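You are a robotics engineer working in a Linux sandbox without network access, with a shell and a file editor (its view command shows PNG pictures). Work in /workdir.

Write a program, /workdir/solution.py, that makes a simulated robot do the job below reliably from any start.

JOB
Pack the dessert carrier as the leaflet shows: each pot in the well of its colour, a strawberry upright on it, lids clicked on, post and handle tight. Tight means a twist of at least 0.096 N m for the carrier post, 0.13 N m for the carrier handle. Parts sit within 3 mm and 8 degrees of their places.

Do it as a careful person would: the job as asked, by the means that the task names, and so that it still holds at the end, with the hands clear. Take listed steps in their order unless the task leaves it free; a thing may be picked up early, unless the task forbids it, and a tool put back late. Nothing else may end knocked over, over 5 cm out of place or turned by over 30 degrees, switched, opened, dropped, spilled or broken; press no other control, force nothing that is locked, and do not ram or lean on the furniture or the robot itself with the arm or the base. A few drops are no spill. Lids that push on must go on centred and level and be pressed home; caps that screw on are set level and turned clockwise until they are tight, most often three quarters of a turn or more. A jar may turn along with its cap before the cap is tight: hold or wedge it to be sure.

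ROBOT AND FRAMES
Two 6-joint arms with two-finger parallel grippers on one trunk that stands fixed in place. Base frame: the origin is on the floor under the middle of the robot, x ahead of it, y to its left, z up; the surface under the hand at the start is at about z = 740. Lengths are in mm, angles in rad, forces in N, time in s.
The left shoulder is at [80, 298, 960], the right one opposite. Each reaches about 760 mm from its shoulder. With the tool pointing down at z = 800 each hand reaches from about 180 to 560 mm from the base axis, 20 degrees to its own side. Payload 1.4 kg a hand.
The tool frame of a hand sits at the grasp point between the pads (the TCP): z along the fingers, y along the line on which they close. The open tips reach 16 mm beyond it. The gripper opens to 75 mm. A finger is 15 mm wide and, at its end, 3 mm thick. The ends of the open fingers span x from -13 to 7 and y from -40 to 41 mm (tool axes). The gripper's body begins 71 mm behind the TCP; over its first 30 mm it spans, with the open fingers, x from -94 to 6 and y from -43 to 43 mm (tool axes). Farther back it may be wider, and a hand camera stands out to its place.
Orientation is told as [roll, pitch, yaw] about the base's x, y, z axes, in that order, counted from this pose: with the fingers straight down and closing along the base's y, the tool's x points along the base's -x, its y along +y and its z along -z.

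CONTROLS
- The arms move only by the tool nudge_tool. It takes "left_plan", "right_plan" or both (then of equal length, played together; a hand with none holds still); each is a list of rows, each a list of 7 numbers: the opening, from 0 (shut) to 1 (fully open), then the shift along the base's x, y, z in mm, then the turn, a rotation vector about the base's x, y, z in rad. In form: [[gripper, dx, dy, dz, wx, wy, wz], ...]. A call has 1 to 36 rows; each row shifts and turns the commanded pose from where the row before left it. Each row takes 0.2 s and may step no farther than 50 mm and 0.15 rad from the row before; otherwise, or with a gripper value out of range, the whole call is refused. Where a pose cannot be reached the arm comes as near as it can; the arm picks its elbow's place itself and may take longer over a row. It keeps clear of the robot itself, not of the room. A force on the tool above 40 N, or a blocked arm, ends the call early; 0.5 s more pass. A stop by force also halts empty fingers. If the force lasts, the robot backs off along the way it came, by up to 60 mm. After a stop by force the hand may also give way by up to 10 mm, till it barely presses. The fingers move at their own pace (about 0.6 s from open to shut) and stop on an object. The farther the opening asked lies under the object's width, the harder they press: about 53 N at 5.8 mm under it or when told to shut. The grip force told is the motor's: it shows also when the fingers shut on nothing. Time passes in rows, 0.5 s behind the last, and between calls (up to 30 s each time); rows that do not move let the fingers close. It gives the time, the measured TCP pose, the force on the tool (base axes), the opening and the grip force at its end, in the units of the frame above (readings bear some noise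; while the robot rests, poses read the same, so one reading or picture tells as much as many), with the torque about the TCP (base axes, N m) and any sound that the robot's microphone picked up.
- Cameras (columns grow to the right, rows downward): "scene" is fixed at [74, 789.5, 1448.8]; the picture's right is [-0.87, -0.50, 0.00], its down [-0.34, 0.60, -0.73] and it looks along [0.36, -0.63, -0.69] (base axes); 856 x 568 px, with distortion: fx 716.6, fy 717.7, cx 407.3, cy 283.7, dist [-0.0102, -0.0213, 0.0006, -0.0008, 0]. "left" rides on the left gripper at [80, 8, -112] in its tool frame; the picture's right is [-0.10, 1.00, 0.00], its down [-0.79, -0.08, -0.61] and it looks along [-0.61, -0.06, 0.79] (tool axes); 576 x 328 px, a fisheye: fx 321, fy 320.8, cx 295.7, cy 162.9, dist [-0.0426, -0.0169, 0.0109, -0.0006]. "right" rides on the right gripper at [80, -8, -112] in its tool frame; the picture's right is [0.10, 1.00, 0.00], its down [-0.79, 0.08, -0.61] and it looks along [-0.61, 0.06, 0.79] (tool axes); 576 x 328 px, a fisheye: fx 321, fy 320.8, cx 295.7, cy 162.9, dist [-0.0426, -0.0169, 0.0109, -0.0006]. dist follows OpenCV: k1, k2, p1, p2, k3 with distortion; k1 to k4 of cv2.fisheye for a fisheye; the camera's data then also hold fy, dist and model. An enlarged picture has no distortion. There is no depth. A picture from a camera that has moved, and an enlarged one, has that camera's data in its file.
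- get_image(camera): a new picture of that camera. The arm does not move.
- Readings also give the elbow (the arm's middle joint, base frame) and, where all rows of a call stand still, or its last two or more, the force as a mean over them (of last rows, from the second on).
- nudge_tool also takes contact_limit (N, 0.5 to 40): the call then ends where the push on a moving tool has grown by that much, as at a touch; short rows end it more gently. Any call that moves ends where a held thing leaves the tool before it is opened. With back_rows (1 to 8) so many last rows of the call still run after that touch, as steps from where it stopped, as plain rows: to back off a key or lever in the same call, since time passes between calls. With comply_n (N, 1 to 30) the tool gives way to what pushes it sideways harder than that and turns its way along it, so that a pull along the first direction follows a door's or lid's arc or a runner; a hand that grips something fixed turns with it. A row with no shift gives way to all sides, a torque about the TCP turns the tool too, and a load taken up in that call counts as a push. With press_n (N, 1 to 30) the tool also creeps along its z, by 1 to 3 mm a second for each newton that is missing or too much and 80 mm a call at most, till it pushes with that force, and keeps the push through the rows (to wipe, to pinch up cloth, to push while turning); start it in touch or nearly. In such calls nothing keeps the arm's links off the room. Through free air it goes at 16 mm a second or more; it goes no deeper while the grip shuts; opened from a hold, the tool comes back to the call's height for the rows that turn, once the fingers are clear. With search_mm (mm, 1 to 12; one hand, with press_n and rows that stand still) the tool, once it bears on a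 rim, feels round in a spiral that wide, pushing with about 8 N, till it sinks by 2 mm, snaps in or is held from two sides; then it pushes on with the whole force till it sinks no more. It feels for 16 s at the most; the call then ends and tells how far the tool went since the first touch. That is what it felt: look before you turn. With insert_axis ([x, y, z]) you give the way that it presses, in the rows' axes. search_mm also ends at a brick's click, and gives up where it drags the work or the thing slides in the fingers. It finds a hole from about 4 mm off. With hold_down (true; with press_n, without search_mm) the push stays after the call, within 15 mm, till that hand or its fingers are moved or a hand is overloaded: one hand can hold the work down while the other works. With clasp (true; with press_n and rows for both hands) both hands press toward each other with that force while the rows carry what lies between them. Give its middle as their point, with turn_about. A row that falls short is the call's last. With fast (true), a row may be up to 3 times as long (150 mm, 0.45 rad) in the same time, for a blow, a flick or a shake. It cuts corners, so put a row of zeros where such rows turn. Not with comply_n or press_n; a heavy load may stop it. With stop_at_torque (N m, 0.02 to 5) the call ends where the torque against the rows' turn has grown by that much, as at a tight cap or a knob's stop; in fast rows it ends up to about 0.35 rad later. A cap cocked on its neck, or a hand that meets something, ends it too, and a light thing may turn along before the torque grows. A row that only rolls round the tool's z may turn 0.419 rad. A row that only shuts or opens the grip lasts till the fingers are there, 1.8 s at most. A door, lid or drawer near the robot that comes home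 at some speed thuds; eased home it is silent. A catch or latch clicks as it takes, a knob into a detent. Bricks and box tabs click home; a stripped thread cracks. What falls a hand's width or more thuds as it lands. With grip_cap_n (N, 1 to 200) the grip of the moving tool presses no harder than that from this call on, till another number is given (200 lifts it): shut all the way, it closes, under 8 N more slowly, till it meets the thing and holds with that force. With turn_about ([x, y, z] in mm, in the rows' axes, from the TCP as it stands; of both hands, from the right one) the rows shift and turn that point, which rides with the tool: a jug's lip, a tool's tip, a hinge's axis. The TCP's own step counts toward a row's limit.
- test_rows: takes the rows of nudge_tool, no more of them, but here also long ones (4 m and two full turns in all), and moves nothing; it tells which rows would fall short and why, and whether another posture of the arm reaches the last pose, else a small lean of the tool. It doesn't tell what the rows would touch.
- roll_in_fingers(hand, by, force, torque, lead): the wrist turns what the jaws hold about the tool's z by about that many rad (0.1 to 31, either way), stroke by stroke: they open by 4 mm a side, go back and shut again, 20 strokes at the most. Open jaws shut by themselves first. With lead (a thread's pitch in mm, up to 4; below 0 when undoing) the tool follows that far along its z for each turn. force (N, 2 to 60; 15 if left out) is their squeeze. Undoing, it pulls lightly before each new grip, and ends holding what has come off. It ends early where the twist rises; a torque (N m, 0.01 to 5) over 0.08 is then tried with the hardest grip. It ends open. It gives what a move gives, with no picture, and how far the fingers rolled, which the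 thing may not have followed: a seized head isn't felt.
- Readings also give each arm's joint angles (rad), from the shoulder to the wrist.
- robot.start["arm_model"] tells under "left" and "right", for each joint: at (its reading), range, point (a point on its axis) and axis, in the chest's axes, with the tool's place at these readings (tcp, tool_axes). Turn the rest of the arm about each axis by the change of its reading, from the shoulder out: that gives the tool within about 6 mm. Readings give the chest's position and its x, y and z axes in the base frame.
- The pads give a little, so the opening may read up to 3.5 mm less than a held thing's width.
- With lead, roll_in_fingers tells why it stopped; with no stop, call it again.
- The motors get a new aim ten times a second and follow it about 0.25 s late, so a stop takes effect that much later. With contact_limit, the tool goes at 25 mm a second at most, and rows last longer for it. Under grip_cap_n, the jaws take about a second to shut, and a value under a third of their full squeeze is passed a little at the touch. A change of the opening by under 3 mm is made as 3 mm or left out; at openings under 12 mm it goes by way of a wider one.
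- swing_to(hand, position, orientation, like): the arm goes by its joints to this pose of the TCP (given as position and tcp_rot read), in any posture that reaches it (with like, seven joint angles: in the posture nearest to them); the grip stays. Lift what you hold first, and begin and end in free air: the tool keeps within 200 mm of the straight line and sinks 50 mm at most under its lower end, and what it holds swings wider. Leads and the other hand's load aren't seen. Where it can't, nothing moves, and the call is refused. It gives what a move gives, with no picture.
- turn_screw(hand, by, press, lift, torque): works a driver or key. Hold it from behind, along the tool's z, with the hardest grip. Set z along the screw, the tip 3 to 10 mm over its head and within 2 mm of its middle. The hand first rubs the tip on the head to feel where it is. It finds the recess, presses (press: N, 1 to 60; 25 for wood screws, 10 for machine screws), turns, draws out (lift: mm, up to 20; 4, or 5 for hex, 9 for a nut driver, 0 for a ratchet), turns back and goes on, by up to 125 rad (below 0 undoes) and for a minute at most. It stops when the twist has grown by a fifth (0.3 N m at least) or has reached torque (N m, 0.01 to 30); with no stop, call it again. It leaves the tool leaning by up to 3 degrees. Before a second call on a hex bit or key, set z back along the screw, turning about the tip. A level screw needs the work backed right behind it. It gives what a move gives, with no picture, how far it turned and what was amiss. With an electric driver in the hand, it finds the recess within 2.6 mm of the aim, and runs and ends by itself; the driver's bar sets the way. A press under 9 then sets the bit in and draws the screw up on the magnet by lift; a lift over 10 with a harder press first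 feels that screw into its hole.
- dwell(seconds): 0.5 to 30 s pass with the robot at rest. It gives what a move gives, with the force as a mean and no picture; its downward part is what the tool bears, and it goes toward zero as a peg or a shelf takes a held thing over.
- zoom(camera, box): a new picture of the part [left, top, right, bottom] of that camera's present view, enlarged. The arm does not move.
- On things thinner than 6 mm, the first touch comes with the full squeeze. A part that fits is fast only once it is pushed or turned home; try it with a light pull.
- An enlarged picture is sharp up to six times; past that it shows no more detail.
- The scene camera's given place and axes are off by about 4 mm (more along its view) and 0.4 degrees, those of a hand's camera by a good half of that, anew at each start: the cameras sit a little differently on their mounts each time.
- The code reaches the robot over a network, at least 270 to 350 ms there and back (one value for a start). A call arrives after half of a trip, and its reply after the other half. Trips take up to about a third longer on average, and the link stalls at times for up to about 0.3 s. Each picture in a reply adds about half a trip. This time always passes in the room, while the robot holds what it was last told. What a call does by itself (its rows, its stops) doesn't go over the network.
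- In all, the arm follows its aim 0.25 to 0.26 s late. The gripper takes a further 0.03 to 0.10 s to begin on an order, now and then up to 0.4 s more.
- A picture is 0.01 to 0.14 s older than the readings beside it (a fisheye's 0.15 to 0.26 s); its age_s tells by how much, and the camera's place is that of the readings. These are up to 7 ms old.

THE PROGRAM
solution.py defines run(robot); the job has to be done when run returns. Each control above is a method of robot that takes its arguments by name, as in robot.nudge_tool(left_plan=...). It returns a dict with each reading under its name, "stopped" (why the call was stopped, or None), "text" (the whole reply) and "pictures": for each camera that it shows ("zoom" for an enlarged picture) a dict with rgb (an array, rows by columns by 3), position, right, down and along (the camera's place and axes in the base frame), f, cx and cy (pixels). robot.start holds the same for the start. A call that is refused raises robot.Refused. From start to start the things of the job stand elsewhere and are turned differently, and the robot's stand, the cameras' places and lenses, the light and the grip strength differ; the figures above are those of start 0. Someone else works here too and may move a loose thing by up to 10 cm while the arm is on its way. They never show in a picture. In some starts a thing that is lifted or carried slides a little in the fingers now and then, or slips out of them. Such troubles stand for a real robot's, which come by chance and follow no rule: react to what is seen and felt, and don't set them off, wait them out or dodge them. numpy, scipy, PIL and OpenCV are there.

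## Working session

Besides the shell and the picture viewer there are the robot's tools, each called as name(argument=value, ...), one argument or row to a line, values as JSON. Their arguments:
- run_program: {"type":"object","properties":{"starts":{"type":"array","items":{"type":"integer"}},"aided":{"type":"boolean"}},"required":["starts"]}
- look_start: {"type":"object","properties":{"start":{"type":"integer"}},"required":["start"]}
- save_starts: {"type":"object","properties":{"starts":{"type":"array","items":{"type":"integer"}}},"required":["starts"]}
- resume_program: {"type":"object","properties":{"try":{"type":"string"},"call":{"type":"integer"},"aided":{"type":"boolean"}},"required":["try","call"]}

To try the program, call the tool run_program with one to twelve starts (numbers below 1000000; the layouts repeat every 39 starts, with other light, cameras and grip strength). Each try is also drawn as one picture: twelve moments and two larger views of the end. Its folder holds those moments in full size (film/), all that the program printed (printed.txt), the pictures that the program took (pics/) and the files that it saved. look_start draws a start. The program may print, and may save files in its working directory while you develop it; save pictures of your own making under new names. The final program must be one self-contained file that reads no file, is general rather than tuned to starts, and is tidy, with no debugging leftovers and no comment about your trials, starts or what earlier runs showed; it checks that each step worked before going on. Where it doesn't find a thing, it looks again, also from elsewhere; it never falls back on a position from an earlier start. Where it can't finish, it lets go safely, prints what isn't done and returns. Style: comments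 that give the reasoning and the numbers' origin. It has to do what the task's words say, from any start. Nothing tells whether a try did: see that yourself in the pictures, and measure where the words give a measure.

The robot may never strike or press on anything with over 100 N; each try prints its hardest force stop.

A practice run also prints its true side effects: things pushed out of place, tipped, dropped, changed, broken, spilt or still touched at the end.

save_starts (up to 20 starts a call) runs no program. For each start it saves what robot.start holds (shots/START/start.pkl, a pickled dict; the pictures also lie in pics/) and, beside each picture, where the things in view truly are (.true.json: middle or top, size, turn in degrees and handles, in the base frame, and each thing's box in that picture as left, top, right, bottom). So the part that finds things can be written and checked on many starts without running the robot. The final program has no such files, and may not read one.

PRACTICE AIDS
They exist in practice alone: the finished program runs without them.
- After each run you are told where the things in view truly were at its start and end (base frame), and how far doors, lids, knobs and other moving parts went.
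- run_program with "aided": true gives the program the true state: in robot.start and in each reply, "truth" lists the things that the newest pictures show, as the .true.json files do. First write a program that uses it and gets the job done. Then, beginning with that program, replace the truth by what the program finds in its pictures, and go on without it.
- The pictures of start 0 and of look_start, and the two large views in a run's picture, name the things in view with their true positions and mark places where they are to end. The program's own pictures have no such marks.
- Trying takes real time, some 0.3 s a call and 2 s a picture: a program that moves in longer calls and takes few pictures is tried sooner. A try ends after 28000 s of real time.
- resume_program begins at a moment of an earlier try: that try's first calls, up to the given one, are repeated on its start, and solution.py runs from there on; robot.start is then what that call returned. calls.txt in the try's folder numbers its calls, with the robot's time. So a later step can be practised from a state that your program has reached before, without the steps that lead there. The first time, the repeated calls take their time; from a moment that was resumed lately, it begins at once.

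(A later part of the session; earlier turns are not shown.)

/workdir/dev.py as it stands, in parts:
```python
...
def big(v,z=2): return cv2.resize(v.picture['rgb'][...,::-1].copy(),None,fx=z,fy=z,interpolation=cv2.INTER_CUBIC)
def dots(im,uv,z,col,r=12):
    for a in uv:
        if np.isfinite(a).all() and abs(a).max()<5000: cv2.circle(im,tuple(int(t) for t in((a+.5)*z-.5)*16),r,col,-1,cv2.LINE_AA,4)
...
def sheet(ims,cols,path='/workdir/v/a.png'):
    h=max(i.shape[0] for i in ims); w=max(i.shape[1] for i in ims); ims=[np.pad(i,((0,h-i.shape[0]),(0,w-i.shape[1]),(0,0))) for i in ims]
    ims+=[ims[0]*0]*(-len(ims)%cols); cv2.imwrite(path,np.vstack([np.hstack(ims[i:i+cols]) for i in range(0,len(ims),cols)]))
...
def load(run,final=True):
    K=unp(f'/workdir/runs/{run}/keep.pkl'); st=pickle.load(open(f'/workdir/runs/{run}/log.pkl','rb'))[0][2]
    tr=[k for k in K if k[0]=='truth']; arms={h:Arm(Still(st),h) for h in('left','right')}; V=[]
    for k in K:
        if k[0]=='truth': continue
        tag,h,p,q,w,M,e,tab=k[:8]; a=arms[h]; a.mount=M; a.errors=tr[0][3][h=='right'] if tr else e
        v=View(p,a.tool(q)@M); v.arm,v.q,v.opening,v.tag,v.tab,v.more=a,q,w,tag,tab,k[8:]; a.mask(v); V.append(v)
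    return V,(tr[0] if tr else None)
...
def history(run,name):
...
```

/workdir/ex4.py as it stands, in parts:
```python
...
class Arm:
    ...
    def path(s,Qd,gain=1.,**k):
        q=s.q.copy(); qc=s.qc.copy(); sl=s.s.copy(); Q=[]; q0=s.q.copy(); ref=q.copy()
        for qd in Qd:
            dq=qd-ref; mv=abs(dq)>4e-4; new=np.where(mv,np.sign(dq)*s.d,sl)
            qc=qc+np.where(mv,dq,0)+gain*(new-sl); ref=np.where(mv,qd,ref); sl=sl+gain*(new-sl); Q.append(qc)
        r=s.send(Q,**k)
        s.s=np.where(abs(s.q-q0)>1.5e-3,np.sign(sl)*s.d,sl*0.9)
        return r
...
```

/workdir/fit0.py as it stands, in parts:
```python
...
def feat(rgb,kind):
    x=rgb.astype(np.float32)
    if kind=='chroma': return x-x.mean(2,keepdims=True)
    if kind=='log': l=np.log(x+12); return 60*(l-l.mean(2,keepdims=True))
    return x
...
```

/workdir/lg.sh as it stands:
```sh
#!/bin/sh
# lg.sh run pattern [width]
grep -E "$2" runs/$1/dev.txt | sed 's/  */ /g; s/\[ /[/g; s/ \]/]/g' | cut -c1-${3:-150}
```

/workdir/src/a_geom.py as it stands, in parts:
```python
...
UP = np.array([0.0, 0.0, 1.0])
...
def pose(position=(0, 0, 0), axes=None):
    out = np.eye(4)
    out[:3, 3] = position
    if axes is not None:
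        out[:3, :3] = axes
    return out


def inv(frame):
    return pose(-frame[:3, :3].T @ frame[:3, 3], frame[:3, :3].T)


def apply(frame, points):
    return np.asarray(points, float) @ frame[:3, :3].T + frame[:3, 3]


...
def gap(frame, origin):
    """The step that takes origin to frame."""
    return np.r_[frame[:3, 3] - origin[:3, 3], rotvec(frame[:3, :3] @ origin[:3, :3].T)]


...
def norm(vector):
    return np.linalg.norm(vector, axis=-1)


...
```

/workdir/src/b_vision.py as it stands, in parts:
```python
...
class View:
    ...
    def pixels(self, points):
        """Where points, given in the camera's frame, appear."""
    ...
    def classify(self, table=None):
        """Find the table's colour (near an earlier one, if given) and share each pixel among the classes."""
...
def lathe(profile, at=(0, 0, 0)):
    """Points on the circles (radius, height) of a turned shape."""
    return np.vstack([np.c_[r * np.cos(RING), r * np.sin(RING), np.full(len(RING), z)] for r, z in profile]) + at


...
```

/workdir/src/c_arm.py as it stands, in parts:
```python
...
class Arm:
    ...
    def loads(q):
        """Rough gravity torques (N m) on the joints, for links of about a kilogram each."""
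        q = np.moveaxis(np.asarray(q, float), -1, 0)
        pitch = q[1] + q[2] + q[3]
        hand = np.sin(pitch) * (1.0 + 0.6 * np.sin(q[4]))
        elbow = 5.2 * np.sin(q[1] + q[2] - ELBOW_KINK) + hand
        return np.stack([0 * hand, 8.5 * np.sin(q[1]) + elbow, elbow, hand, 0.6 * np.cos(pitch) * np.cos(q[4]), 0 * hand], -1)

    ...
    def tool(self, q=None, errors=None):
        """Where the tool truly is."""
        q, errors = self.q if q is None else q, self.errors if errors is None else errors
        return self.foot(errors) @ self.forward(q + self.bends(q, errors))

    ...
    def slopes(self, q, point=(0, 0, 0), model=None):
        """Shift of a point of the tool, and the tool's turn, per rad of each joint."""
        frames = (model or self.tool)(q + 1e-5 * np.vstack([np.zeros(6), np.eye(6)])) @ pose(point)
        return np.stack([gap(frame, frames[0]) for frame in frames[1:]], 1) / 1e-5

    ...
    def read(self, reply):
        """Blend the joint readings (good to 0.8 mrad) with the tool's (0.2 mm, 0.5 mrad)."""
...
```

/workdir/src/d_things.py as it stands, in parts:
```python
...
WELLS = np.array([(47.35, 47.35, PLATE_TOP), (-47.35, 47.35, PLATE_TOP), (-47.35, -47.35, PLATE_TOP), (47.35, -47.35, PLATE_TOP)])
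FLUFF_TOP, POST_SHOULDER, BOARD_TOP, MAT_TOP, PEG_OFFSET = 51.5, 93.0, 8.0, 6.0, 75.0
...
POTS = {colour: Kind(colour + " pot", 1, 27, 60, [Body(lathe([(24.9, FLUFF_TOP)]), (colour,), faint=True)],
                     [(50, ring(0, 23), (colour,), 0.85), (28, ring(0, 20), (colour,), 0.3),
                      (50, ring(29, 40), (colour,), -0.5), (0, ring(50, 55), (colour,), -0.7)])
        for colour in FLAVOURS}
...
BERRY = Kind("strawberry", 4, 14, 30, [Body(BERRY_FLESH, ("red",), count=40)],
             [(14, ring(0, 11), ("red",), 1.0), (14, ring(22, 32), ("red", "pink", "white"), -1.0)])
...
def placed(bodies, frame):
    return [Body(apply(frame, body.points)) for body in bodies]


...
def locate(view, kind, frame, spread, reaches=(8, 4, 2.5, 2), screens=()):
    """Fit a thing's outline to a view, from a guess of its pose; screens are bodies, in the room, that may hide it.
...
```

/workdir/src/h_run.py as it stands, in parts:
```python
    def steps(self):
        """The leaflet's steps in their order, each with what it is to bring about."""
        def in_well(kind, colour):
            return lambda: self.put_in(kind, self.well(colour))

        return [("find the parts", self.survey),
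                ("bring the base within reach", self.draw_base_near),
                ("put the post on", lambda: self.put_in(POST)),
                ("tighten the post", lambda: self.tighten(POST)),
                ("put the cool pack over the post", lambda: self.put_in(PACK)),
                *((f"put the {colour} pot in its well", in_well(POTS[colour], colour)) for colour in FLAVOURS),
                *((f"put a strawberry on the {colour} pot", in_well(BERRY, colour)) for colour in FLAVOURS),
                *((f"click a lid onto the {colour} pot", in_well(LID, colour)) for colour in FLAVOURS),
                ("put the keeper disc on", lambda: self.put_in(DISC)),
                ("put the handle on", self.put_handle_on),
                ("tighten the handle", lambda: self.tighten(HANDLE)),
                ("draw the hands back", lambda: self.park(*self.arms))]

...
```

```bash
cd /workdir && ./lg.sh 025_start45 'CHECK' 170; ./lg.sh 025_start41 'grip|held|aim|dip|CHECK|TROUBLE|press|lower|plan' 150; cat > t_bb.py <<'E'
exec(open('dev.py').read())
run=sys.argv[1]; V,_=load(run); ims=[]
for v in V:
    if 'strawberry' in v.tag and any(w in v.tag for w in('held','check','near')):
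        fr=v.more[0]; held='held' in v.tag; cam=inv(v.arm.mount)@fr if held else inv(v.frame)@fr
        im=big(v,4)
        for i,P,uv,n,c in v.more[1]: dots(im,uv,4,(255,0,0),20); dots(im,v.pixels(apply(cam,P)),4,(0,255,0),16)
        dots(im,v.pixels(apply(cam,lathe([(9,0)])[::4])),4,(0,255,255),12)
        u=v.pixels(apply(cam,[0,0,12])).astype(int); im=np.pad(im,((400,400),(400,400),(0,0))); c=im[u[1]*4+400-190:u[1]*4+400+190,u[0]*4+400-190:u[0]*4+400+190].copy()
        cv2.putText(c,v.tag[:12],(5,20),0,.7,(0,0,0),2); ims.append(c)
sheet(ims[:15],5)
E
python3 t_bb.py 025_start45
```

```text
70 CHECK yellow pot 0.95 57 [-0.04 -0.36 -0.93 0.02 0.06 0.]
90 CHECK brown pot 0.75 45 [-0.2 -0.37 -0.38 -0. 0.02 0.]
112 CHECK strawberry 0.9 36 [-2.61 -0.83 -0.31 0.01 -0.01 -0.]
168 CHECK strawberry 0.9 36 [0.23 1.94 -0.01 -0.02 0. 0.]
190 CHECK strawberry 0.92 37 [-1.78 2.25 -1.46 -0.03 -0.02 -0.]
265 CHECK strawberry 0.8 32 [-2.47 -1.93 -1.59 0.01 -0.02 -0.]
48 plan yellow pot [479.56 232.75 739.98] 0.2 0 0.4 35
57 grip yellow pot 53.4 17.4 -0.2 [0.14 -0.11 -0.76 -0.27 -0.23 -0.31]
60 held yellow pot 0.88 42 [-0.24 -0.15 -0.15 0.04 -0.26 -0.02] 0
62 aim [3.31 -1.81]
63 aim [-1.16 0.14]
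64 dip [0. 0.] [-0.12 0.73 -1.51 0.9 0.49 0.23] [-1.61 2.4 1.58]
65 lower [0.55 -1.37 5.52 0.52 0.49 0.16] [0.38 -0.09 -0.74]
65 TROUBLE the yellow pot does not go all the way down
68 held yellow pot 0.94 45 [0.04 -0.13 -0.04 0.06 -0.07 -0.03] 0
70 aim [3.5 -1.99]
71 aim [-0.58 -0.1]
72 dip [0. 0.] [1.53 1.92 -0.62 0.94 0.29 0.22] [-1.51 2.07 0.2]
73 lower [2. 0.1 1.55 0.62 0.38 0.18] [-2.27 3.47 -1.12]
77 CHECK yellow pot 0.93 56 [0.61 0.8 -0.59 -0.05 0.04 0.]
77 plan brown pot [469.65 120.88 740.06] 0.7 1 0.55 4
86 grip brown pot 53.4 16.3 -1.5 [0.87 -0.34 0.86 -0.01 -0.03 -0.06]
89 held brown pot 0.41 20 [-1.01 -0.13 0.23 0. -1.37 -0.] 0
91 aim [5.15 2.86]
92 aim [0.33 1.82]
93 aim [0.3 0.58]
94 dip [0. 0.] [-0.93 1.21 -0.65 0.57 0.71 0.09] [-1.32 0.42 1.65]
95 lower [0.19 1.14 0.67 0.6 0.47 0.05] [0.06 0.72 -1.34]
99 CHECK brown pot 0.77 46 [-0.29 -0.28 -0.51 -0.02 -0.02 -0.]
99 plan strawberry [310.17 45.77 740.15] 0.3 1 0.26 5
108 grip strawberry 26.5 3.4 -1.1 [0.2 -1.05 -0.13 -0.08 -0.02 -0.01]
111 held strawberry 0.82 23 [-0.51 0. -0.33 -0. 0.01 -0.] 0
113 aim [2.22 0.58]
114 aim [0.46 1.05]
115 aim [-1.65 -1.]
116 aim [-0.21 0.15]
117 dip [0. 0.] [0.33 -0.52 -0.5 -0.08 0.29 -0.06] [-0.17 -0.58 3.2]
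121 CHECK strawberry 0.92 37 [1.28 -2.2 -0.15 0.01 0.02 -0.]
121 TROUBLE the strawberry is not well in its place
152 plan strawberry [418.82 -98.72 807.35] 0.0 1 0.26 3
166 grip strawberry 27.2 2.7 1.7 [0.08 0.91 -4.97 0.14 -0.03 0.25]
169 held strawberry 0.79 22 [-1.04 -0.19 -0.19 0.05 -0.33 -0.] 0
171 aim [1.5 0.96]
172 aim [-1.13 0.57]
173 aim [-0.49 -0.05]
174 dip [0. 0.] [0.34 -0.25 -1.17 0.33 0.46 -0.08] [-0.72 -0.2 2.88]
178 CHECK strawberry 0.88 35 [1. -0.42 0.02 0. 0. -0.]
178 plan strawberry [292.08 -89.7 740.04] 0.3 1 0.26 4
187 grip strawberry 24.7 6.8 -0.7 [0.96 -0.28 -0.38 0.01 -0.12 0.04]
190 held strawberry 0.75 18 [-0.84 -0.15 -0.46 0.01 -0.06 -0.] 0
192 aim [0.62 1.81]
193 aim [-2.76 -0.13]
194 aim [-2.23 -0.49]
195 aim [-0.71 1.1]
196 aim [-0.09 -0.28]
197 dip [0. 0.] [-0.15 -0.63 -0.81 0.79 0.66 0.01] [0.24 0.09 3.34]
201 CHECK strawberry 0.8 32 [-0.81 0.33 -0.05 0.01 -0. -0.]
201 plan lid [379.75 -542.08 740.03] 0.0 1 0.26 32
209 grip lid 49.0 5.2 -0.7 [-0.64 0.81 -1.02 0.2 0.22 0.04]
212 held lid 0.52 45 [-0.62 -0.01 0.23 0.01 -0.22 -0.] 0
214 aim [1.84 1.18]
215 aim [-0.24 0.81]
216 aim [0.24 0.22]
217 dip [0. 0.] [-1.02 -2. 1.37 -0.43 1.36 -0.19] [-0.27 -0.55 2.49]
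218 lower [-0.78 -1.44 1.3 -0.35 1.28 -0.18] [-0.39 -0.47 4.74]
221 press 6 [-0.43 -1.67 0.9 -0.42 1.21 -0.21] [-1.19 -1.08 7.6] 50.3 False
222 press 9 [-0.87 -1.24 0.28 -0.5 1.29 -0.1] [-1.78 -1.05 11.35] 50.3 False
223 press 12 [-1.11 -2.04 -0.91 -0.65 1.55 -0.19] [-1.94 -1.37 14.] 50.3 True
227 CHECK lid 0.81 78 [-0.79 0.3 1.41 0.01 -0.03 0.]
227 plan lid [324.91 -236.9 739.99] 0.0 1 0.26 1
235 grip lid 47.6 5.3 -0.4 [0.24 0.3 0.13 -0.03 0.06 0.03]
238 held lid 0.7 58 [-0.52 0.32 0.38 -0.1 -0.3 0.02] 0
240 aim [1.48 1.65]
241 aim [-0.02 1.09]
242 aim [1.44 0.92]
243 aim [0.11 0.88]
244 aim [-1.35 -0.51]
245 aim [-1.12 -0.46]
246 aim [-1.03 -0.3]
247 dip [0. 0.] [0.26 0.15 6.69 0.72 0.19 -0.11] [-0.53 -0.49 4.11]
249 held lid 0.86 73 [-1.57 -0.06 2.84 0.02 -0.67 -0.01] 3
250 aim [5.67 3.22]
251 aim [-2.13 0.38]
252 aim [-1.1 -0.61]
253 aim [1.35 0.55]
254 aim [-2.82 -0.86]
255 aim [-1.13 -0.09]
256 dip [1.73 1.] [0.15 0.6 -2.47 0.1 0.77 0.01] [-1.77 -1.15 2.9]
257 lower [0.65 -0.59 2.18 -0.18 0.69 -0.13] [-1.48 -0.8 -0.83]
260 press 6 [0.33 -0.69 -3.43 -0.13 0.95 -0.1] [-1.45 -0.81 6.69] 49.0 False
261 press 9 [0.24 -0.68 -4.2 -0.14 0.97 -0.09] [0.29 0.14 10.81] 49.0 False
262 press 12 [-0.06 0.08 -5.79 0.09 1.07 -0.04] [1.67 0.16 16.72] 49.0 True
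266 CHECK lid 0.88 84 [-0.26 -0.32 0.14 0.02 0.01 -0.]
```

View /workdir/v/a.png

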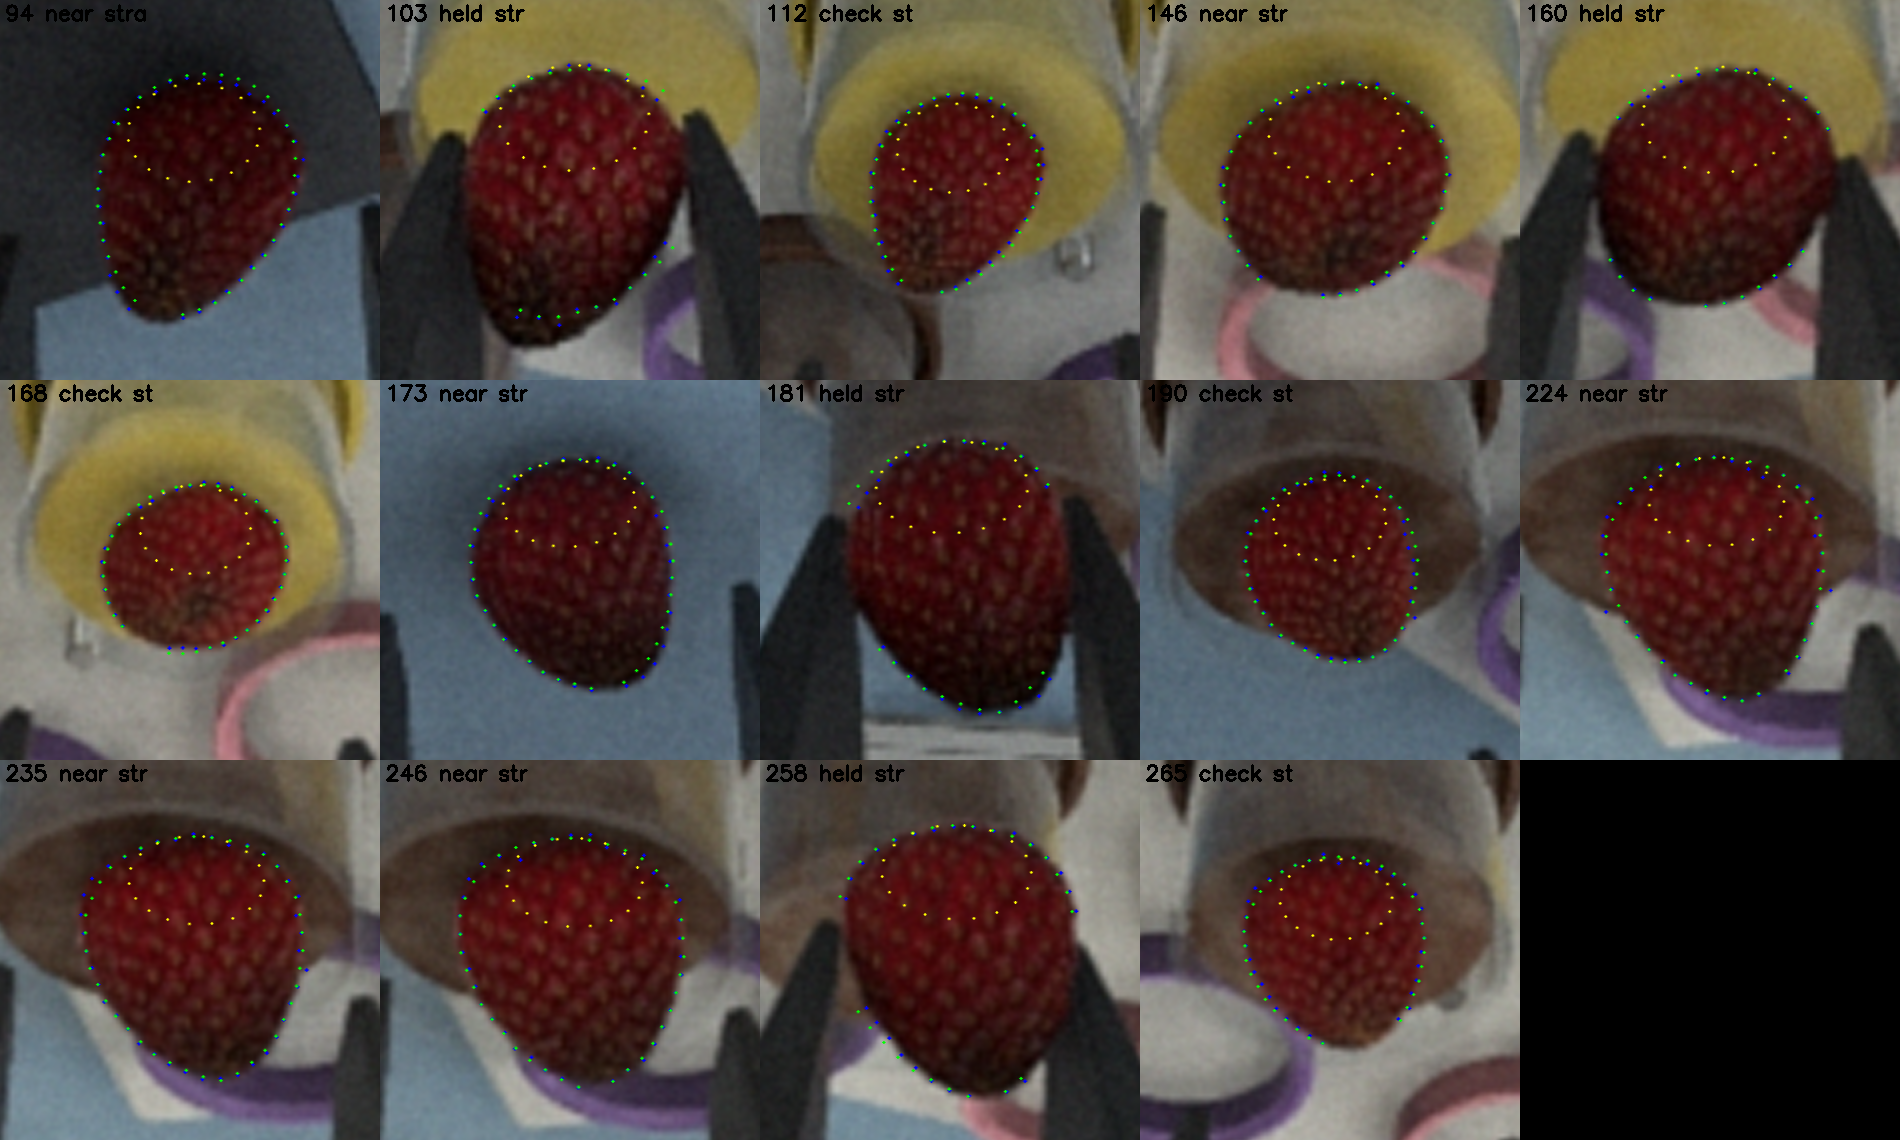

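```bash
cd /workdir && ls runs/025_start45 runs/024_start58 | head -60 | tr '\n' ' '; echo; grep -l "truly" -r runs/024_start58 --include=*.txt --include=*.json | head; cat > t_bc.py <<'E'
exec(open('dev.py').read())
for run in sys.argv[1:]:
    V,_=load(run); B={v.tag.split()[0]:v for v in V if v.tag.endswith(' base')}
    for v in V:
        if 'check straw' in v.tag:
            b=B[v.tag.split()[0]]; base=b.more[0]; v.classify(v.tab)
            pots=[(n,s) for n,s in b.more[1] if 'pot' in n]; n,s=min(pots,key=lambda p:norm((base@p[1])[:2,3]-v.more[0][:2,3]))
            g=base@pose(s[:3,3]+UP*FLUFF_TOP); out=[]
            for zs in (2,0.3):
                f=locate(v,BERRY,g,(4,zs,0.01,0),(16,8,4,2.5,2)); out.append(gap(f.frame,g)[:3])
            p=locate(v,POTS[n.split()[0]],base@s,(1.5,0.3,0.005,0),screens=placed(BERRY.solids,f.frame))
            ray=g[:3,3]-v.frame[:3,3]
            print(run,v.tag[:4],n[:5],g[:2,3].round(),out[0],out[1],'pot',round(p.support,2),gap(p.frame,base@s)[:3],'ray',ray/norm(ray))
E
python3 t_bc.py 025_start45 025_start41 024_start58 024_start51 024_start62
```

```text
runs/024_start58: calls.txt ck_204.pkl ck_228.pkl ck_248.pkl ck_269.pkl ck_289.pkl ck_309.pkl ck_335.pkl ck_358.pkl ck_378.pkl ck_405.pkl ck_446.pkl ck_476.pkl ck_48.pkl ck_506.pkl ck_539.pkl ck_562.pkl ck_669.pkl ck_71.pkl ck_960.pkl ck_961.pkl dev.txt film film.png keep.pkl log.pkl pics printed.txt solution.py  runs/025_start45: calls.txt ck_168.pkl ck_265.pkl ck_48.pkl ck_70.pkl ck_90.pkl dev.txt film film.png keep.pkl log.pkl pics printed.txt solution.py 
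025_start45 112  yello [411.  53.] [-1.05 -2.87 -0.08] [-1.1  -2.87 -0.  ] pot 0.84 [-0.06 -0.14 -0.01] ray [ 0.59 -0.08 -0.8 ]
025_start45 168  yello [409.  54.] [-1.57  1.25  0.05] [-1.54  1.27  0.  ] pot 0.82 [0.28 0.49 0.01] ray [ 0.5   0.29 -0.82]
025_start45 190  brown [490.   3.] [-3.13 -0.32 -1.22] [-3.63 -0.61 -0.02] pot 0.7 [-0.23 -0.21 -0.01] ray [ 0.67  0.16 -0.73]
025_start45 265  brown [491.   1.] [ 0.02 -3.32 -1.04] [-0.11 -4.33 -0.03] pot 0.67 [ 0.05 -0.03 -0.01] ray [ 0.11  0.68 -0.72]
025_start41 121  yello [420. -94.] [ 1.23 -2.1  -0.07] [ 1.2  -2.14 -0.  ] pot 0.89 [ 0.23 -0.11 -0.  ] ray [ 0.41  0.44 -0.8 ]
025_start41 178  yello [420. -93.] [ 0.77 -0.41 -0.04] [ 0.75 -0.43 -0.  ] pot 0.95 [0.21 0.63 0.01] ray [ 0.4   0.43 -0.81]
025_start41 201  brown [514. -88.] [-0.81  0.3  -0.03] [-0.82  0.28 -0.  ] pot 0.76 [-0.37 -0.97 -0.03] ray [ 0.13  0.59 -0.8 ]
024_start58 335  yello [437. -16.] [0.23 1.48 0.51] [0.08 2.27 0.01] pot 0.76 [-0.5  -0.04 -0.  ] ray [-0.18  0.56 -0.81]
024_start58 358  pink  [342.  -2.] [ 1.47 -1.51  0.14] [ 1.58 -1.5   0.  ] pot 0.89 [-0.08 -0.03 -0.01] ray [ 0.59  0.09 -0.8 ]
024_start58 378  purpl [353.  93.] [-0.15  0.82 -0.13] [-0.17  0.79 -0.  ] pot 0.71 [0.51 0.93 0.  ] ray [ 0.2   0.07 -0.98]
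024_start58 405  brown [448.  80.] [ 1.42  1.51 -0.23] [ 1.48  1.42 -0.  ] pot 0.53 [0.41 0.04 0.01] ray [ 0.12  0.18 -0.98]
024_start51 431  yello [354. -46.] [2.56 1.12 0.43] [2.87 1.16 0.01] pot 0.91 [-0.15 -0.29 -0.01] ray [ 0.58  0.07 -0.81]
024_start51 456  pink  [353.  49.] [2.9  0.51 0.58] [3.27 0.46 0.02] pot 0.91 [ 0.39  0.5  -0.  ] ray [ 0.57 -0.09 -0.82]
024_start51 482  purpl [449.  50.] [-1.05 -2.58  1.51] [-1.25 -5.22  0.08] pot 0.8 [ 0.05 -0.33  0.03] ray [-0.03 -0.9  -0.43]
024_start51 507  brown [449. -46.] [-0.77 -2.71 -0.17] [-0.59 -2.97 -0.  ] pot 0.77 [-0.04  0.1  -0.02] ray [ 0.59 -0.04 -0.8 ]
024_start62 308  yello [354. 126.] [-3.28  0.91 -0.14] [-3.28  1.01 -0.  ] pot 0.73 [-0.14 -0.38  0.01] ray [-0.06 -0.57 -0.82]
024_start62 363  yello [355. 126.] [-1.27  1.55 -0.32] [-1.24  1.77 -0.01] pot 0.76 [ 0.54 -0.53  0.01] ray [-0.06 -0.55 -0.83]
024_start62 418  yello [355. 126.] [-0.59  2.03 -0.62] [-0.58  2.39 -0.02] pot 0.75 [ 0.17 -1.04  0.01] ray [-0.04 -0.56 -0.83]
```

```bash
cd /workdir && cat > t_bd.py <<'E'
exec(open('dev.py').read())
run=sys.argv[1]; V,_=load(run); L=pickle.load(open(f'runs/{run}/log.pkl','rb'))
for v in V:
    if 'check straw' in v.tag and int(v.tag.split()[0]) in map(int,sys.argv[2:]):
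        n=int(v.tag.split()[0]); a,H=history(run,v.arm.name); a.errors=v.arm.errors
        H=[h for h in H if n-8<=h[0]<=n]; ref=None
        for i,rows,q,w,F,T in H:
            if i==n-4: ref=a.tool(q)
        for i,rows,q,w,F,T in H:
            print(i,len(rows),'pos',apply(inv(ref),a.tool(q)[:3,3]),'cmd',apply(inv(ref),a.tool(rows[-1])[:3,3]),'w',w,L[i][1][v.arm.name+'_plan'][0][0]*75,'F',F@ref[:3,:3])
        print('retreat cmds y',np.array([apply(inv(ref),a.tool(r)[:3,3])[1] for r in rows]),'q',(rows[[0,1,2,-1]]-H[-2][2])*1e3)
        b=[u for u in V if u.tag==f'{n} base'][0]
        print('berry in tool',apply(inv(ref),v.more[0][:3,3]),'hold',[u for u in V if 'held' in u.tag and int(u.tag.split()[0])<n][-1].more[0][:3,3])
E
python3 t_bd.py 025_start45 112; python3 t_bd.py 025_start41 121; python3 t_bd.py 024_start51 507; python3 t_bd.py 024_start62 308
```

```text
104 5 pos [ -5.23   0.58 -23.61] cmd [ -6.19   1.73 -19.13] w 25.3 0.0 F [ 2.33  0.91 -0.51]
105 6 pos [-1.46 -1.24 -8.59] cmd [3.54 1.05 1.57] w 25.3 0.0 F [-0.33 -0.16 -0.5 ]
106 3 pos [-4.85 -1.27 -8.54] cmd [-9.47 -2.82 -9.88] w 25.3 0.0 F [ 0.07 -0.42  0.06]
107 3 pos [-4.58 -1.31 -8.51] cmd [ -3.49  -2.3  -11.56] w 25.3 0.0 F [-0.15 -0.16  0.51]
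108 5 pos [0. 0. 0.] cmd [ 6.88  2.7  10.33] w 25.3 0.0 F [-0.17  0.64 -3.03]
109 1 pos [-0.78  0.22 -0.51] cmd [-2.48 -1.05 -2.28] w 25.3 0.0 F [ 0.3   0.47 -1.73]
110 1 pos [-0.77  0.16 -0.77] cmd [-2.48 -1.05 -2.28] w 33.5 33.3 F [ 0.06  0.35 -0.21]
111 8 pos [ -1.7    0.58 -61.89] cmd [ -7.66  -2.67 -74.99] w 33.5 33.3 F [-0.12  0.67  1.28]
retreat cmds y [-5.08 -3.39 -3.16 -2.89 -2.83 -2.67 -2.67 -2.67] q [[   7.    -45.    -20.11   31.25    1.53   12.91]
 [  11.3   -75.71  -29.21   71.56   11.74   17.12]
 [  15.88 -104.04  -42.66  113.89   12.68   21.58]
 [  22.79 -143.11  -69.13  180.39   14.14   28.32]]
berry in tool [ 4.29 -2.86 18.4 ] hold [ 4.49  0.01 20.35]
113 6 pos [-1.95  1.21 -6.49] cmd [3.18 2.86 2.92] w 26.5 0.0 F [-0.22 -0.22 -0.69]
114 3 pos [-3.02 -0.22 -6.6 ] cmd [-8.23 -2.83 -7.65] w 26.5 0.0 F [ 0.14 -0.13  0.12]
115 3 pos [-5.76 -0.22 -6.13] cmd [-9.69  0.61 -7.61] w 26.5 0.0 F [-0.69 -0.15  0.38]
116 3 pos [-4.05 -0.1  -6.43] cmd [-4.08  0.17 -8.59] w 26.5 0.0 F [0.45 0.1  0.8 ]
117 5 pos [0. 0. 0.] cmd [ 8.5   1.27 11.  ] w 26.5 0.0 F [-0.33 -0.29 -3.23]
118 1 pos [-0.28  0.18 -0.13] cmd [-2.66 -0.69 -1.66] w 26.5 0.0 F [ 0.14  0.27 -1.69]
119 1 pos [-0.51 -0.29 -0.29] cmd [-2.66 -0.69 -1.66] w 34.7 34.5 F [ 0.74  0.26 -0.16]
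120 8 pos [ -0.45   0.39 -60.84] cmd [ -8.63  -1.42 -72.7 ] w 34.7 34.5 F [0.33 0.06 0.78]
retreat cmds y [-3.77 -1.97 -1.81 -1.71 -1.71 -1.42 -1.42 -1.42] q [[  -5.77  -43.36  -20.18   29.78   -1.01   -8.97]
 [  -8.66  -77.71  -26.66   70.96  -12.65  -11.79]
 [ -11.32 -110.02  -36.13  113.13  -13.35  -14.38]
 [ -14.92 -154.85  -57.26  179.81  -13.84  -17.89]]
berry in tool [ 5.09 -2.28 19.49] hold [ 5.25  0.   20.63]
499 3 pos [-4.17 -2.44 -5.39] cmd [-7.02 -0.6  -7.17] w 27.6 0.0 F [-0.14 -0.11 -0.14]
500 3 pos [-1.33 -1.22 -6.24] cmd [-3.12 -0.63 -9.46] w 27.6 0.0 F [0.36 0.24 0.25]
501 3 pos [-2.25 -0.87 -7.29] cmd [-6.32  0.01 -9.15] w 27.6 0.0 F [1.66 1.73 0.29]
502 3 pos [-4.64 -0.88 -9.06] cmd [ -7.03   0.11 -10.32] w 27.6 0.0 F [1.85 1.53 0.21]
503 5 pos [0. 0. 0.] cmd [ 6.49  3.78 12.38] w 27.6 0.0 F [-0.36  0.6  -1.19]
504 1 pos [-0.74 -0.79 -1.12] cmd [-2.73 -1.51 -3.44] w 27.6 0.0 F [-1.79 -1.48 -0.89]
505 1 pos [-0.87 -0.13 -0.85] cmd [-2.73 -1.51 -3.44] w 35.5 35.6 F [-2.07 -1.39 -0.25]
506 8 pos [ -2.26   1.24 -60.31] cmd [ -9.17  -3.02 -80.27] w 35.5 35.6 F [0.19 0.13 1.14]
retreat cmds y [-6.65 -4.17 -3.73 -3.28 -3.11 -3.02 -3.02 -3.02] q [[   6.73  -47.72  -21.4    24.46   -1.16    8.46]
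 [  11.42  -71.25  -34.07   61.79   15.07   13.11]
 [  16.21  -90.8   -54.27  102.7    15.9    17.89]
 [  23.65 -114.19  -96.49  170.06   17.22   25.32]]
berry in tool [ 2.07 -2.93 17.68] hold [ 4.36  0.02 21.58]
300 6 pos [-4.47  1.6  -9.49] cmd [-3.58 -3.08 -0.87] w 26.8 0.0 F [-0.16 -0.   -0.7 ]
301 3 pos [-5.76  4.58 -9.56] cmd [ -8.83   8.27 -11.45] w 26.8 0.0 F [-0.21  0.58  0.39]
302 3 pos [-5.09  3.32 -9.79] cmd [ -7.27   2.81 -11.55] w 26.8 0.0 F [ 0.2  -0.03  0.4 ]
303 3 pos [-5.19  3.32 -9.77] cmd [ -9.88   6.5  -11.38] w 26.8 0.0 F [ 0.5  -1.06  0.51]
304 5 pos [0. 0. 0.] cmd [ 2.29 -2.27  5.45] w 26.8 0.0 F [-0.07 -0.67 -2.28]
305 1 pos [-0.59  0.09 -0.39] cmd [-1.51  1.8  -2.14] w 26.8 0.0 F [ 0.41 -0.72 -0.81]
306 1 pos [-0.59  0.04 -0.42] cmd [-1.51  1.8  -2.14] w 35.0 34.8 F [ 0.34 -0.6  -0.27]
307 8 pos [ -2.42  -0.22 -62.11] cmd [ -5.72   4.47 -72.1 ] w 35.0 34.8 F [-0.31 -0.04  0.64]
retreat cmds y [7.39 5.76 5.3  4.82 4.66 4.47 4.47 4.47] q [[ -11.18  -42.88  -26.61   35.03    0.92  -12.68]
 [ -20.98  -72.85  -48.69   89.47  -12.83  -22.79]
 [ -31.07  -99.75  -74.47  144.63  -13.74  -33.07]
 [ -46.17 -135.45 -118.87  228.4   -15.03  -48.48]]
berry in tool [ 4.49 -0.61 20.08] hold [ 4.2  -0.28 21.71]
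```

```bash
cd /workdir && cat > t_be.py <<'E'
exec(open('dev.py').read())
for run in sorted(os.path.basename(r) for r in glob.glob('runs/0*') if int(os.path.basename(r)[:3])>=17):
  try: V,_=load(run)
  except Exception as e: continue
  L=pickle.load(open(f'runs/{run}/log.pkl','rb'))
  for v in V:
    if 'check straw' in v.tag:
        n=int(v.tag.split()[0]); a,H=history(run,v.arm.name); a.errors=v.arm.errors; v.classify(v.tab)
        H=[h for h in H if h[0]<n][-4:]; ref=a.tool(H[0][2]); g=v.more[0]
        b=[u for u in V if u.tag==f'{n} base'][0].more[0]; g=g.copy(); g[2,3]=b[2,3]+67.5
        f=locate(v,BERRY,g,(4,0.3,0.01,0),(16,8,4,2.5,2))
        hold=[u for u in V if 'held' in u.tag and int(u.tag.split()[0])<n][-1].more[0][:3,3]
        c=[apply(inv(ref),a.tool(r)[:3,3])[1] for r in H[-1][1][:2]]; dq=(H[-1][1][0]-H[-2][2])*1e3
        seat=b@pose(min(WELLS,key=lambda w:norm(apply(b,w)-g[:3,3]))+UP*FLUFF_TOP)
        print(run[:3],run[9:],n,v.arm.name[0],'lean %.2f'%np.arcsin(-ref[2,0]),'w',H[0][3],H[-1][3],'cmd y',np.array(c),'moved',apply(inv(ref),f.frame[:3,3])-hold,'err',(f.frame-seat)[:3,3]@ref[:3,:3],dq[[0,4,5]].round())
E
python3 t_be.py
```

```text
019 46 323 l lean 0.26 w 26.7 34.8 cmd y [-7.45 -6.05] moved [-2.64 -1.59 -0.35] err [-1.73 -0.9   0.49] [ 7. -1. 16.]
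019 46 347 l lean 0.24 w 24.3 32.4 cmd y [3.15 1.18] moved [-1.73  1.75 -2.62] err [ 0.65 -0.14 -0.2 ] [ -6.  -0. -11.]
019 46 368 l lean 0.25 w 24.3 32.4 cmd y [7.27 6.26] moved [-0.12  1.66 -3.6 ] err [-0.36 -0.04  0.35] [ -9.  -1. -13.]
019 46 395 l lean 0.54 w 27.0 35.1 cmd y [-6.59 -6.08] moved [-2.57 -0.99 -2.33] err [ 0.04 -1.34  0.14] [12. 19. 21.]
019 58 307 r lean 0.27 w 27.3 35.4 cmd y [-6.28 -4.45] moved [ 0.15 -1.72 -3.52] err [-0.36 -0.9   0.28] [ -9.  -1. -16.]
019 58 330 l lean 0.25 w 24.8 32.7 cmd y [-7.79 -5.85] moved [-4.11 -2.71  1.25] err [-1.48 -2.12  0.49] [ 9. -1. 12.]
019 58 352 l lean -0.18 w 27.3 35.4 cmd y [-3.13 -1.32] moved [-0.75 -0.4  -4.63] err [-0.7   0.03 -0.15] [-10.  -0. -11.]
019 58 379 l lean -0.34 w 27.0 35.1 cmd y [-6.42 -5.64] moved [ 0.81 -0.85 -6.22] err [-0.45  1.14 -0.25] [-12.  12. -15.]
019 67 332 l lean 0.25 w 27.4 35.5 cmd y [-8.86 -7.37] moved [-0.13 -2.34 -1.94] err [-0.78 -1.67  0.3 ] [ 9.  0. 14.]
019 67 354 l lean 0.26 w 24.0 31.9 cmd y [5.17 3.29] moved [-1.34  0.78 -2.93] err [-0.07 -1.37  0.16] [ -6.  -0. -13.]
019 67 378 l lean 0.42 w 25.4 33.6 cmd y [6.6  6.13] moved [-1.56  0.34 -3.84] err [ 0.52 -0.32  0.05] [-12. -14. -17.]
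019 67 400 l lean 0.90 w 25.4 33.4 cmd y [-7.8  -7.48] moved [-3.57 -0.37  3.07] err [-2.68 -0.2   3.55] [15. 12. 27.]
024 51 431 l lean 0.26 w 27.0 35.1 cmd y [-7.56 -5.67] moved [-4.38 -1.42 -1.92] err [-3.26  0.48  1.01] [ 8. -1. 10.]
024 51 456 r lean 0.25 w 25.5 33.5 cmd y [5.21 3.97] moved [-0.26  1.16 -2.69] err [-2.24  0.75  0.96] [ 6. -3.  8.]
024 51 482 l lean 0.80 w 24.8 32.8 cmd y [5.48 5.47] moved [-3.88  0.73  1.45] err [-3.94 -1.36  4.27] [-16. -21. -27.]
024 51 507 l lean 0.26 w 27.6 35.5 cmd y [-6.65 -4.17] moved [-1.11 -3.58 -3.83] err [ 1.3  -2.58  0.08] [ 7. -1.  8.]
024 58 335 r lean 0.26 w 27.0 34.8 cmd y [-6.34 -5.11] moved [-0.16 -2.8  -3.33] err [-1.61 -0.44  0.61] [ -9.   1. -14.]
024 58 358 l lean 0.26 w 24.8 32.7 cmd y [-8.49 -6.83] moved [-2.93 -2.33  0.4 ] err [-0.62 -1.76  0.25] [11.  1. 15.]
024 58 378 l lean -0.19 w 26.7 34.8 cmd y [-4.15 -2.18] moved [-0.65  0.05 -4.05] err [-0.05  0.98 -0.01] [-8.  0. -5.]
024 58 405 l lean -0.18 w 27.3 35.4 cmd y [-6.66 -5.73] moved [ 0.2  -2.47 -6.41] err [-1.71 -0.99 -0.4 ] [-9.  0. -7.]
024 62 308 l lean 0.24 w 26.8 35.0 cmd y [7.39 5.76] moved [ 0.29 -1.12 -1.69] err [ 0.85 -3.49  0.04] [-11.   1. -13.]
024 62 363 l lean 0.20 w 24.4 32.6 cmd y [6.64 5.41] moved [-0.68 -0.37 -1.86] err [ 1.62 -1.57 -0.21] [-10.   1. -12.]
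024 62 418 l lean 0.22 w 25.3 33.2 cmd y [6.73 5.6 ] moved [ 0.3   0.9  -2.14] err [ 1.97 -0.23 -0.28] [-10.   1. -12.]
025 41 121 r lean 0.26 w 26.5 34.7 cmd y [-3.77 -1.97] moved [ 0.06 -2.36 -1.68] err [ 0.67 -2.59 -0.51] [-6. -1. -9.]
025 41 178 r lean 0.26 w 27.2 35.2 cmd y [-3.01 -1.38] moved [-0.36 -0.27 -1.36] err [-0.44 -1.01 -0.13] [ -6.  -1. -10.]
025 41 201 r lean 0.27 w 24.7 32.6 cmd y [-2.4  -2.16] moved [-0.37 -1.22 -1.22] err [-0.03  0.89  0.1 ] [ -8. -15. -12.]
025 45 112 l lean 0.25 w 25.3 33.5 cmd y [-5.08 -3.39] moved [-0.24 -3.23 -2.34] err [ 0.58 -3.03 -0.25] [ 7.  2. 13.]
025 45 168 r lean 0.23 w 27.4 35.6 cmd y [4.77 2.72] moved [-1.41  0.76 -1.94] err [ 0.87  1.81 -0.4 ] [ 6.  1. 10.]
025 45 190 l lean 0.39 w 25.3 33.3 cmd y [-5.89 -5.42] moved [ 1.47 -0.21 -3.19] err [ 3.7   0.52 -1.37] [11. 16. 15.]
025 45 265 r lean 0.39 w 25.1 33.0 cmd y [-0.54 -3.72] moved [ 1.27 -2.72 -3.75] err [ 4.56 -0.93 -1.71] [ -9. -13. -10.]
```

```bash
cd /workdir && cat > t_play.py <<'E'
exec(open('dev.py').read())
R=[]
for run in ['024_start58','024_start51','024_start62','019_start58','019_start46','019_start67','025_start41','025_start45']:
  V,_=load(run); B=[v for v in V if v.tag.endswith(' base')]
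  from collections import Counter
  cnt=Counter(v.tag for v in B)
  for name in('left','right'):
    a,H=history(run,name); way=np.zeros(6); prev=None; Wy={}; ext=None
    for i,rows,q,*_ in H:
        # the joint's own path: the commands less the friction, then the reading
        if prev is None: prev=q.copy(); ext=q.copy()
        pts=[]; cur=prev.copy()
        for r in rows:
            lag=np.array([.008,.03,.03,.015,.013,.012]); cur=np.clip(cur,r-lag,r+lag); pts.append(cur)
        for p in pts+[q]: ext=np.clip(ext,p-0.002,p+0.002)
        prev=q; Wy[i]=(q-ext)/0.002
    ks=np.array(sorted(Wy)); seq=[]
    for v in B:
        if v.arm.name!=name or cnt[v.tag]>1: continue
        n=int(v.tag.split()[0]); 
        if sum(len(s[1]) for s in v.more[3])<100: continue
        seq.append((n,v,Wy[ks[ks<n].max()]))
    for (n0,v0,w0),(n1,v1,w1) in zip(seq,seq[1:]):
        if n1-n0<14 and norm(gap(v0.frame,v1.frame)[:3])<120 and len(v1.more[1])>=2 or 0:
            if any('handle' in t[0] for t in v1.more[1]): continue
            def eff(v,w):
                S=v.arm.slopes(v.q); p=v.more[0][:3,3]-v.arm.tool(v.q)[:3,3]
                S=S.copy(); S[:3]+=np.cross(S[3:].T,p).T; return S*w
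            R.append((eff(v1,w1)-eff(v0,w0),gap(v1.more[0],v0.more[0])))
A=np.array([r[0] for r in R]); y=np.array([r[1] for r in R]); wt=np.array([1,1,1,200,200,200.])
A=(A*wt[:,None]).reshape(-1,6); Y=(y*wt).ravel()
x=least_squares(lambda x:A@x*1e-3-Y,np.zeros(6),loss='soft_l1').x
print(len(R),'play mrad',x,'se',1e3*np.sqrt(np.diag(np.linalg.inv(A.T@A))))
print('before',np.median(abs(Y.reshape(-1,6)),0)*1.48,'after',np.median(abs((A@x*1e-3-Y).reshape(-1,6)),0)*1.48)
E
python3 t_play.py
```

```text
Traceback (most recent call last):
  File "/workdir/t_play.py", line 21, in <module>
    if sum(len(s[1]) for s in v.more[3])<100: continue
                              ~~~~~~^^^
IndexError: tuple index out of range
```

```bash
cd /workdir && sed -i 's/if sum(len(s\[1\]) for s in v.more\[3\])<100: continue/if len(v.more)>3 and sum(len(s[1]) for s in v.more[3])<100: continue/' t_play.py && python3 t_play.py
```

```text
Traceback (most recent call last):
  File "/workdir/t_play.py", line 25, in <module>
    if any('handle' in t[0] for t in v1.more[1]): continue
       ~~~^^^^^^^^^^^^^^^^^^^^^^^^^^^^^^^^^^^^^^
  File "/workdir/t_play.py", line 25, in <genexpr>
    if any('handle' in t[0] for t in v1.more[1]): continue
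           ^^^^^^^^^^^^^^^^
TypeError: argument of type 'int' is not iterable
```

```bash
cd /workdir && python3 - <<'E'
s=open('t_play.py').read()
s=s.replace("if len(v.more)>3 and sum(len(s[1]) for s in v.more[3])<100: continue","if sum(len(s[1]) for s in v.more[-1])<100: continue")
s=s.replace(" and len(v1.more[1])>=2 or 0:"," and 230<n1<520 or run<'026'and run>'025' and n1-n0<14:").replace("            if any('handle' in t[0] for t in v1.more[1]): continue\n","")
open('t_play.py','w').write(s)
E
python3 t_play.py
```

```text
Traceback (most recent call last):
  File "/workdir/t_play.py", line 21, in <module>
    if sum(len(s[1]) for s in v.more[-1])<100: continue
       ~~~^^^^^^^^^^^^^^^^^^^^^^^^^^^^^^^
  File "/workdir/t_play.py", line 21, in <genexpr>
    if sum(len(s[1]) for s in v.more[-1])<100: continue
           ~~~^^^^^^
TypeError: object of type 'numpy.float64' has no len()
```

```bash
cd /workdir && sed -i '/if sum(len(s\[1\]) for s in v.more\[-1\])<100: continue/d' t_play.py && python3 t_play.py
```

```text
69 play mrad [ 2.89  1.01  0.46  0.57  0.83 -0.09] se [0.21 0.16 0.19 0.27 0.37 0.57]
before [1.38 1.56 1.62 0.47 0.4  0.83] after [0.59 0.57 0.73 0.52 0.41 0.59]
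```

```bash
cd /workdir && cat > t_play.py <<'E'
exec(open('dev.py').read())
from collections import Counter
D=[]
for run in sorted(os.path.basename(r) for r in glob.glob('runs/0*') if int(os.path.basename(r)[:3])>=17):
  try: V,_=load(run)
  except Exception: continue
  B=[v for v in V if v.tag.endswith(' base')]; cnt=Counter(v.tag for v in B)
  txt=open(f'runs/{run}/dev.txt').read().split('\n'); ok={int(l.split()[0]) for l in txt if len(l.split())>4 and l.split()[1]=='base' and float(l.split()[2])>.6 and int(l.split()[3])>90}
  bad=[int(l.split()[0]) for l in txt if len(l.split())>2 and l.split()[1] in('turn','carried','press')]
  for name in('left','right'):
    a,H=history(run,name); prev=None; Wy={}; path=[]
    for i,rows,q,*_ in H:
        cur=(q if prev is None else prev).copy()
        for r in rows:
            lag=np.array([.008,.03,.03,.015,.013,.012]); cur=np.clip(cur,r-lag,r+lag); path.append(cur)
        path.append(q); prev=q; Wy[i]=(np.array(path[-60:]),rows[-1]-q)
    ks=np.array(sorted(Wy)); seq=[]
    for v in B:
        n=int(v.tag.split()[0])
        if v.arm.name==name and cnt[v.tag]==1 and n in ok:
            S=v.arm.slopes(v.q); p=v.more[0][:3,3]-v.arm.tool(v.q)[:3,3]; S[:3]+=np.cross(S[3:].T,p).T
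            seq.append((n,v.frame,v.more[0],S,*Wy[ks[ks<n].max()],v.arm.loads(v.q)))
    for s0,s1 in zip(seq,seq[1:]):
        if s1[0]-s0[0]<45 and norm(gap(s0[1],s1[1])[:3])<130 and norm(gap(s0[1],s1[1])[3:])<.3 and not any(s0[0]<b<s1[0] for b in bad): D.append((run,name,s0,s1))
pickle.dump(D,open('/tmp/play.pkl','wb')); print(len(D))
E
python3 t_play.py; cat > t_play2.py <<'E'
exec(open('dev.py').read())
D=pickle.load(open('/tmp/play.pkl','rb')); wt=np.array([1,1,1,130,130,130.])
def band(path,b):
    x=path[0]
    for p in path: x=np.clip(x,p-b,p+b)
    return (path[-1]-x)/b
def fit(D,feat,name):
    A=np.array([feat(s1)-feat(s0) for _,_,s0,s1 in D]); A=(A*wt[:,None]).reshape(len(D)*6,-1); Y=np.array([gap(s1[2],s0[2])*wt for _,_,s0,s1 in D]).ravel()
    r=least_squares(lambda x:A@x-Y,np.zeros(A.shape[1]),loss='soft_l1',f_scale=.7)
    print(name,len(D),r.x,'cost %.1f'%r.cost,(np.median(abs(Y.reshape(-1,6)),0)*1.48)[:3],(np.median(abs(r.fun.reshape(-1,6)),0)*1.48)[:3])
way=lambda s:s[3]*band(s[4],.003)*1e-3; el=lambda s:s[3]*s[5]*.1
fit(D,way,'way'); fit(D,el,'elastic'); fit(D,lambda s:np.c_[way(s),el(s)],'both')
for run in sorted({d[0] for d in D}):
    for n in('left','right'):
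        d=[d for d in D if d[0]==run and d[1]==n]
        if len(d)>3: fit(d,lambda s:way(s)[:,:3],run+n[0])
E
python3 t_play2.py
```

```text
68
way 68 [3.22 1.07 0.49 0.8  0.97 0.43] cost 52.6 [1.35 1.43 1.55] [0.57 0.63 0.6 ]
elastic 68 [5.26 0.5  0.29 0.58 0.83 0.92] cost 52.1 [1.35 1.43 1.55] [0.7  0.66 0.65]
both 68 [ 1.86  0.37 -0.08  0.42  0.58  0.33  2.68  0.38  0.36  0.47  0.59  0.44] cost 45.6 [1.35 1.43 1.55] [0.65 0.55 0.55]
019_start46l 8 [ 3.18  1.25 -0.15] cost 4.8 [1.18 2.47 1.57] [0.5  0.68 0.58]
019_start58l 7 [ 3.98  1.51 -0.13] cost 5.8 [1.21 1.22 1.62] [0.76 0.7  0.25]
019_start67l 9 [3.17 1.11 0.15] cost 4.8 [1.47 1.56 1.29] [0.6  0.39 0.37]
024_start51l 6 [ 4.05  2.69 -0.67] cost 5.7 [1.63 2.65 2.37] [1.46 1.25 0.71]
024_start58l 7 [ 2.83  1.98 -0.4 ] cost 4.4 [1.16 1.04 1.7 ] [0.7  0.52 0.35]
024_start62l 7 [ 3.71  0.48 -0.13] cost 3.4 [0.75 0.91 0.37] [0.44 0.57 0.65]
025_start41r 4 [217.79   1.34  -0.15] cost 3.3 [1.03 1.01 0.95] [0.82 0.68 0.64]
025_start45l 4 [ 2.58  0.84 -0.37] cost 3.5 [0.56 0.53 0.92] [0.37 0.36 0.55]
025_start45r 4 [2.38 1.01 0.45] cost 2.4 [1.88 0.41 1.21] [0.93 0.55 0.78]
```

```bash
cd /workdir && cat >> t_play2.py <<'E'
print()
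for b in(.0015,.002,.003,.004):
    w=lambda s:s[3]*band(s[4],b)*1e-3
    fit(D,w,f'way {b}'); fit(D,lambda s:np.c_[w(s),el(s).sum(1)],f'shared {b}')
E
python3 t_play2.py | tail -8
```

```text
way 0.0015 68 [3.06 1.01 0.35 0.51 1.08 0.4 ] cost 58.9 [1.35 1.43 1.55] [0.72 0.76 0.66]
shared 0.0015 68 [ 2.8   0.03 -0.34  0.23  0.81  0.25  0.53] cost 51.6 [1.35 1.43 1.55] [0.72 0.66 0.59]
way 0.002 68 [3.1  1.03 0.42 0.66 1.07 0.44] cost 56.5 [1.35 1.43 1.55] [0.63 0.73 0.66]
shared 0.002 68 [ 2.85  0.08 -0.29  0.28  0.78  0.28  0.51] cost 50.5 [1.35 1.43 1.55] [0.7  0.63 0.57]
way 0.003 68 [3.22 1.07 0.49 0.8  0.97 0.43] cost 52.6 [1.35 1.43 1.55] [0.57 0.63 0.6 ]
shared 0.003 68 [ 2.99  0.2  -0.2   0.38  0.7   0.25  0.46] cost 48.4 [1.35 1.43 1.55] [0.68 0.56 0.55]
way 0.004 68 [3.28 1.13 0.48 0.85 0.89 0.42] cost 51.1 [1.35 1.43 1.55] [0.63 0.59 0.58]
shared 0.004 68 [ 3.08  0.28 -0.15  0.41  0.64  0.22  0.42] cost 48.2 [1.35 1.43 1.55] [0.71 0.56 0.57]
```

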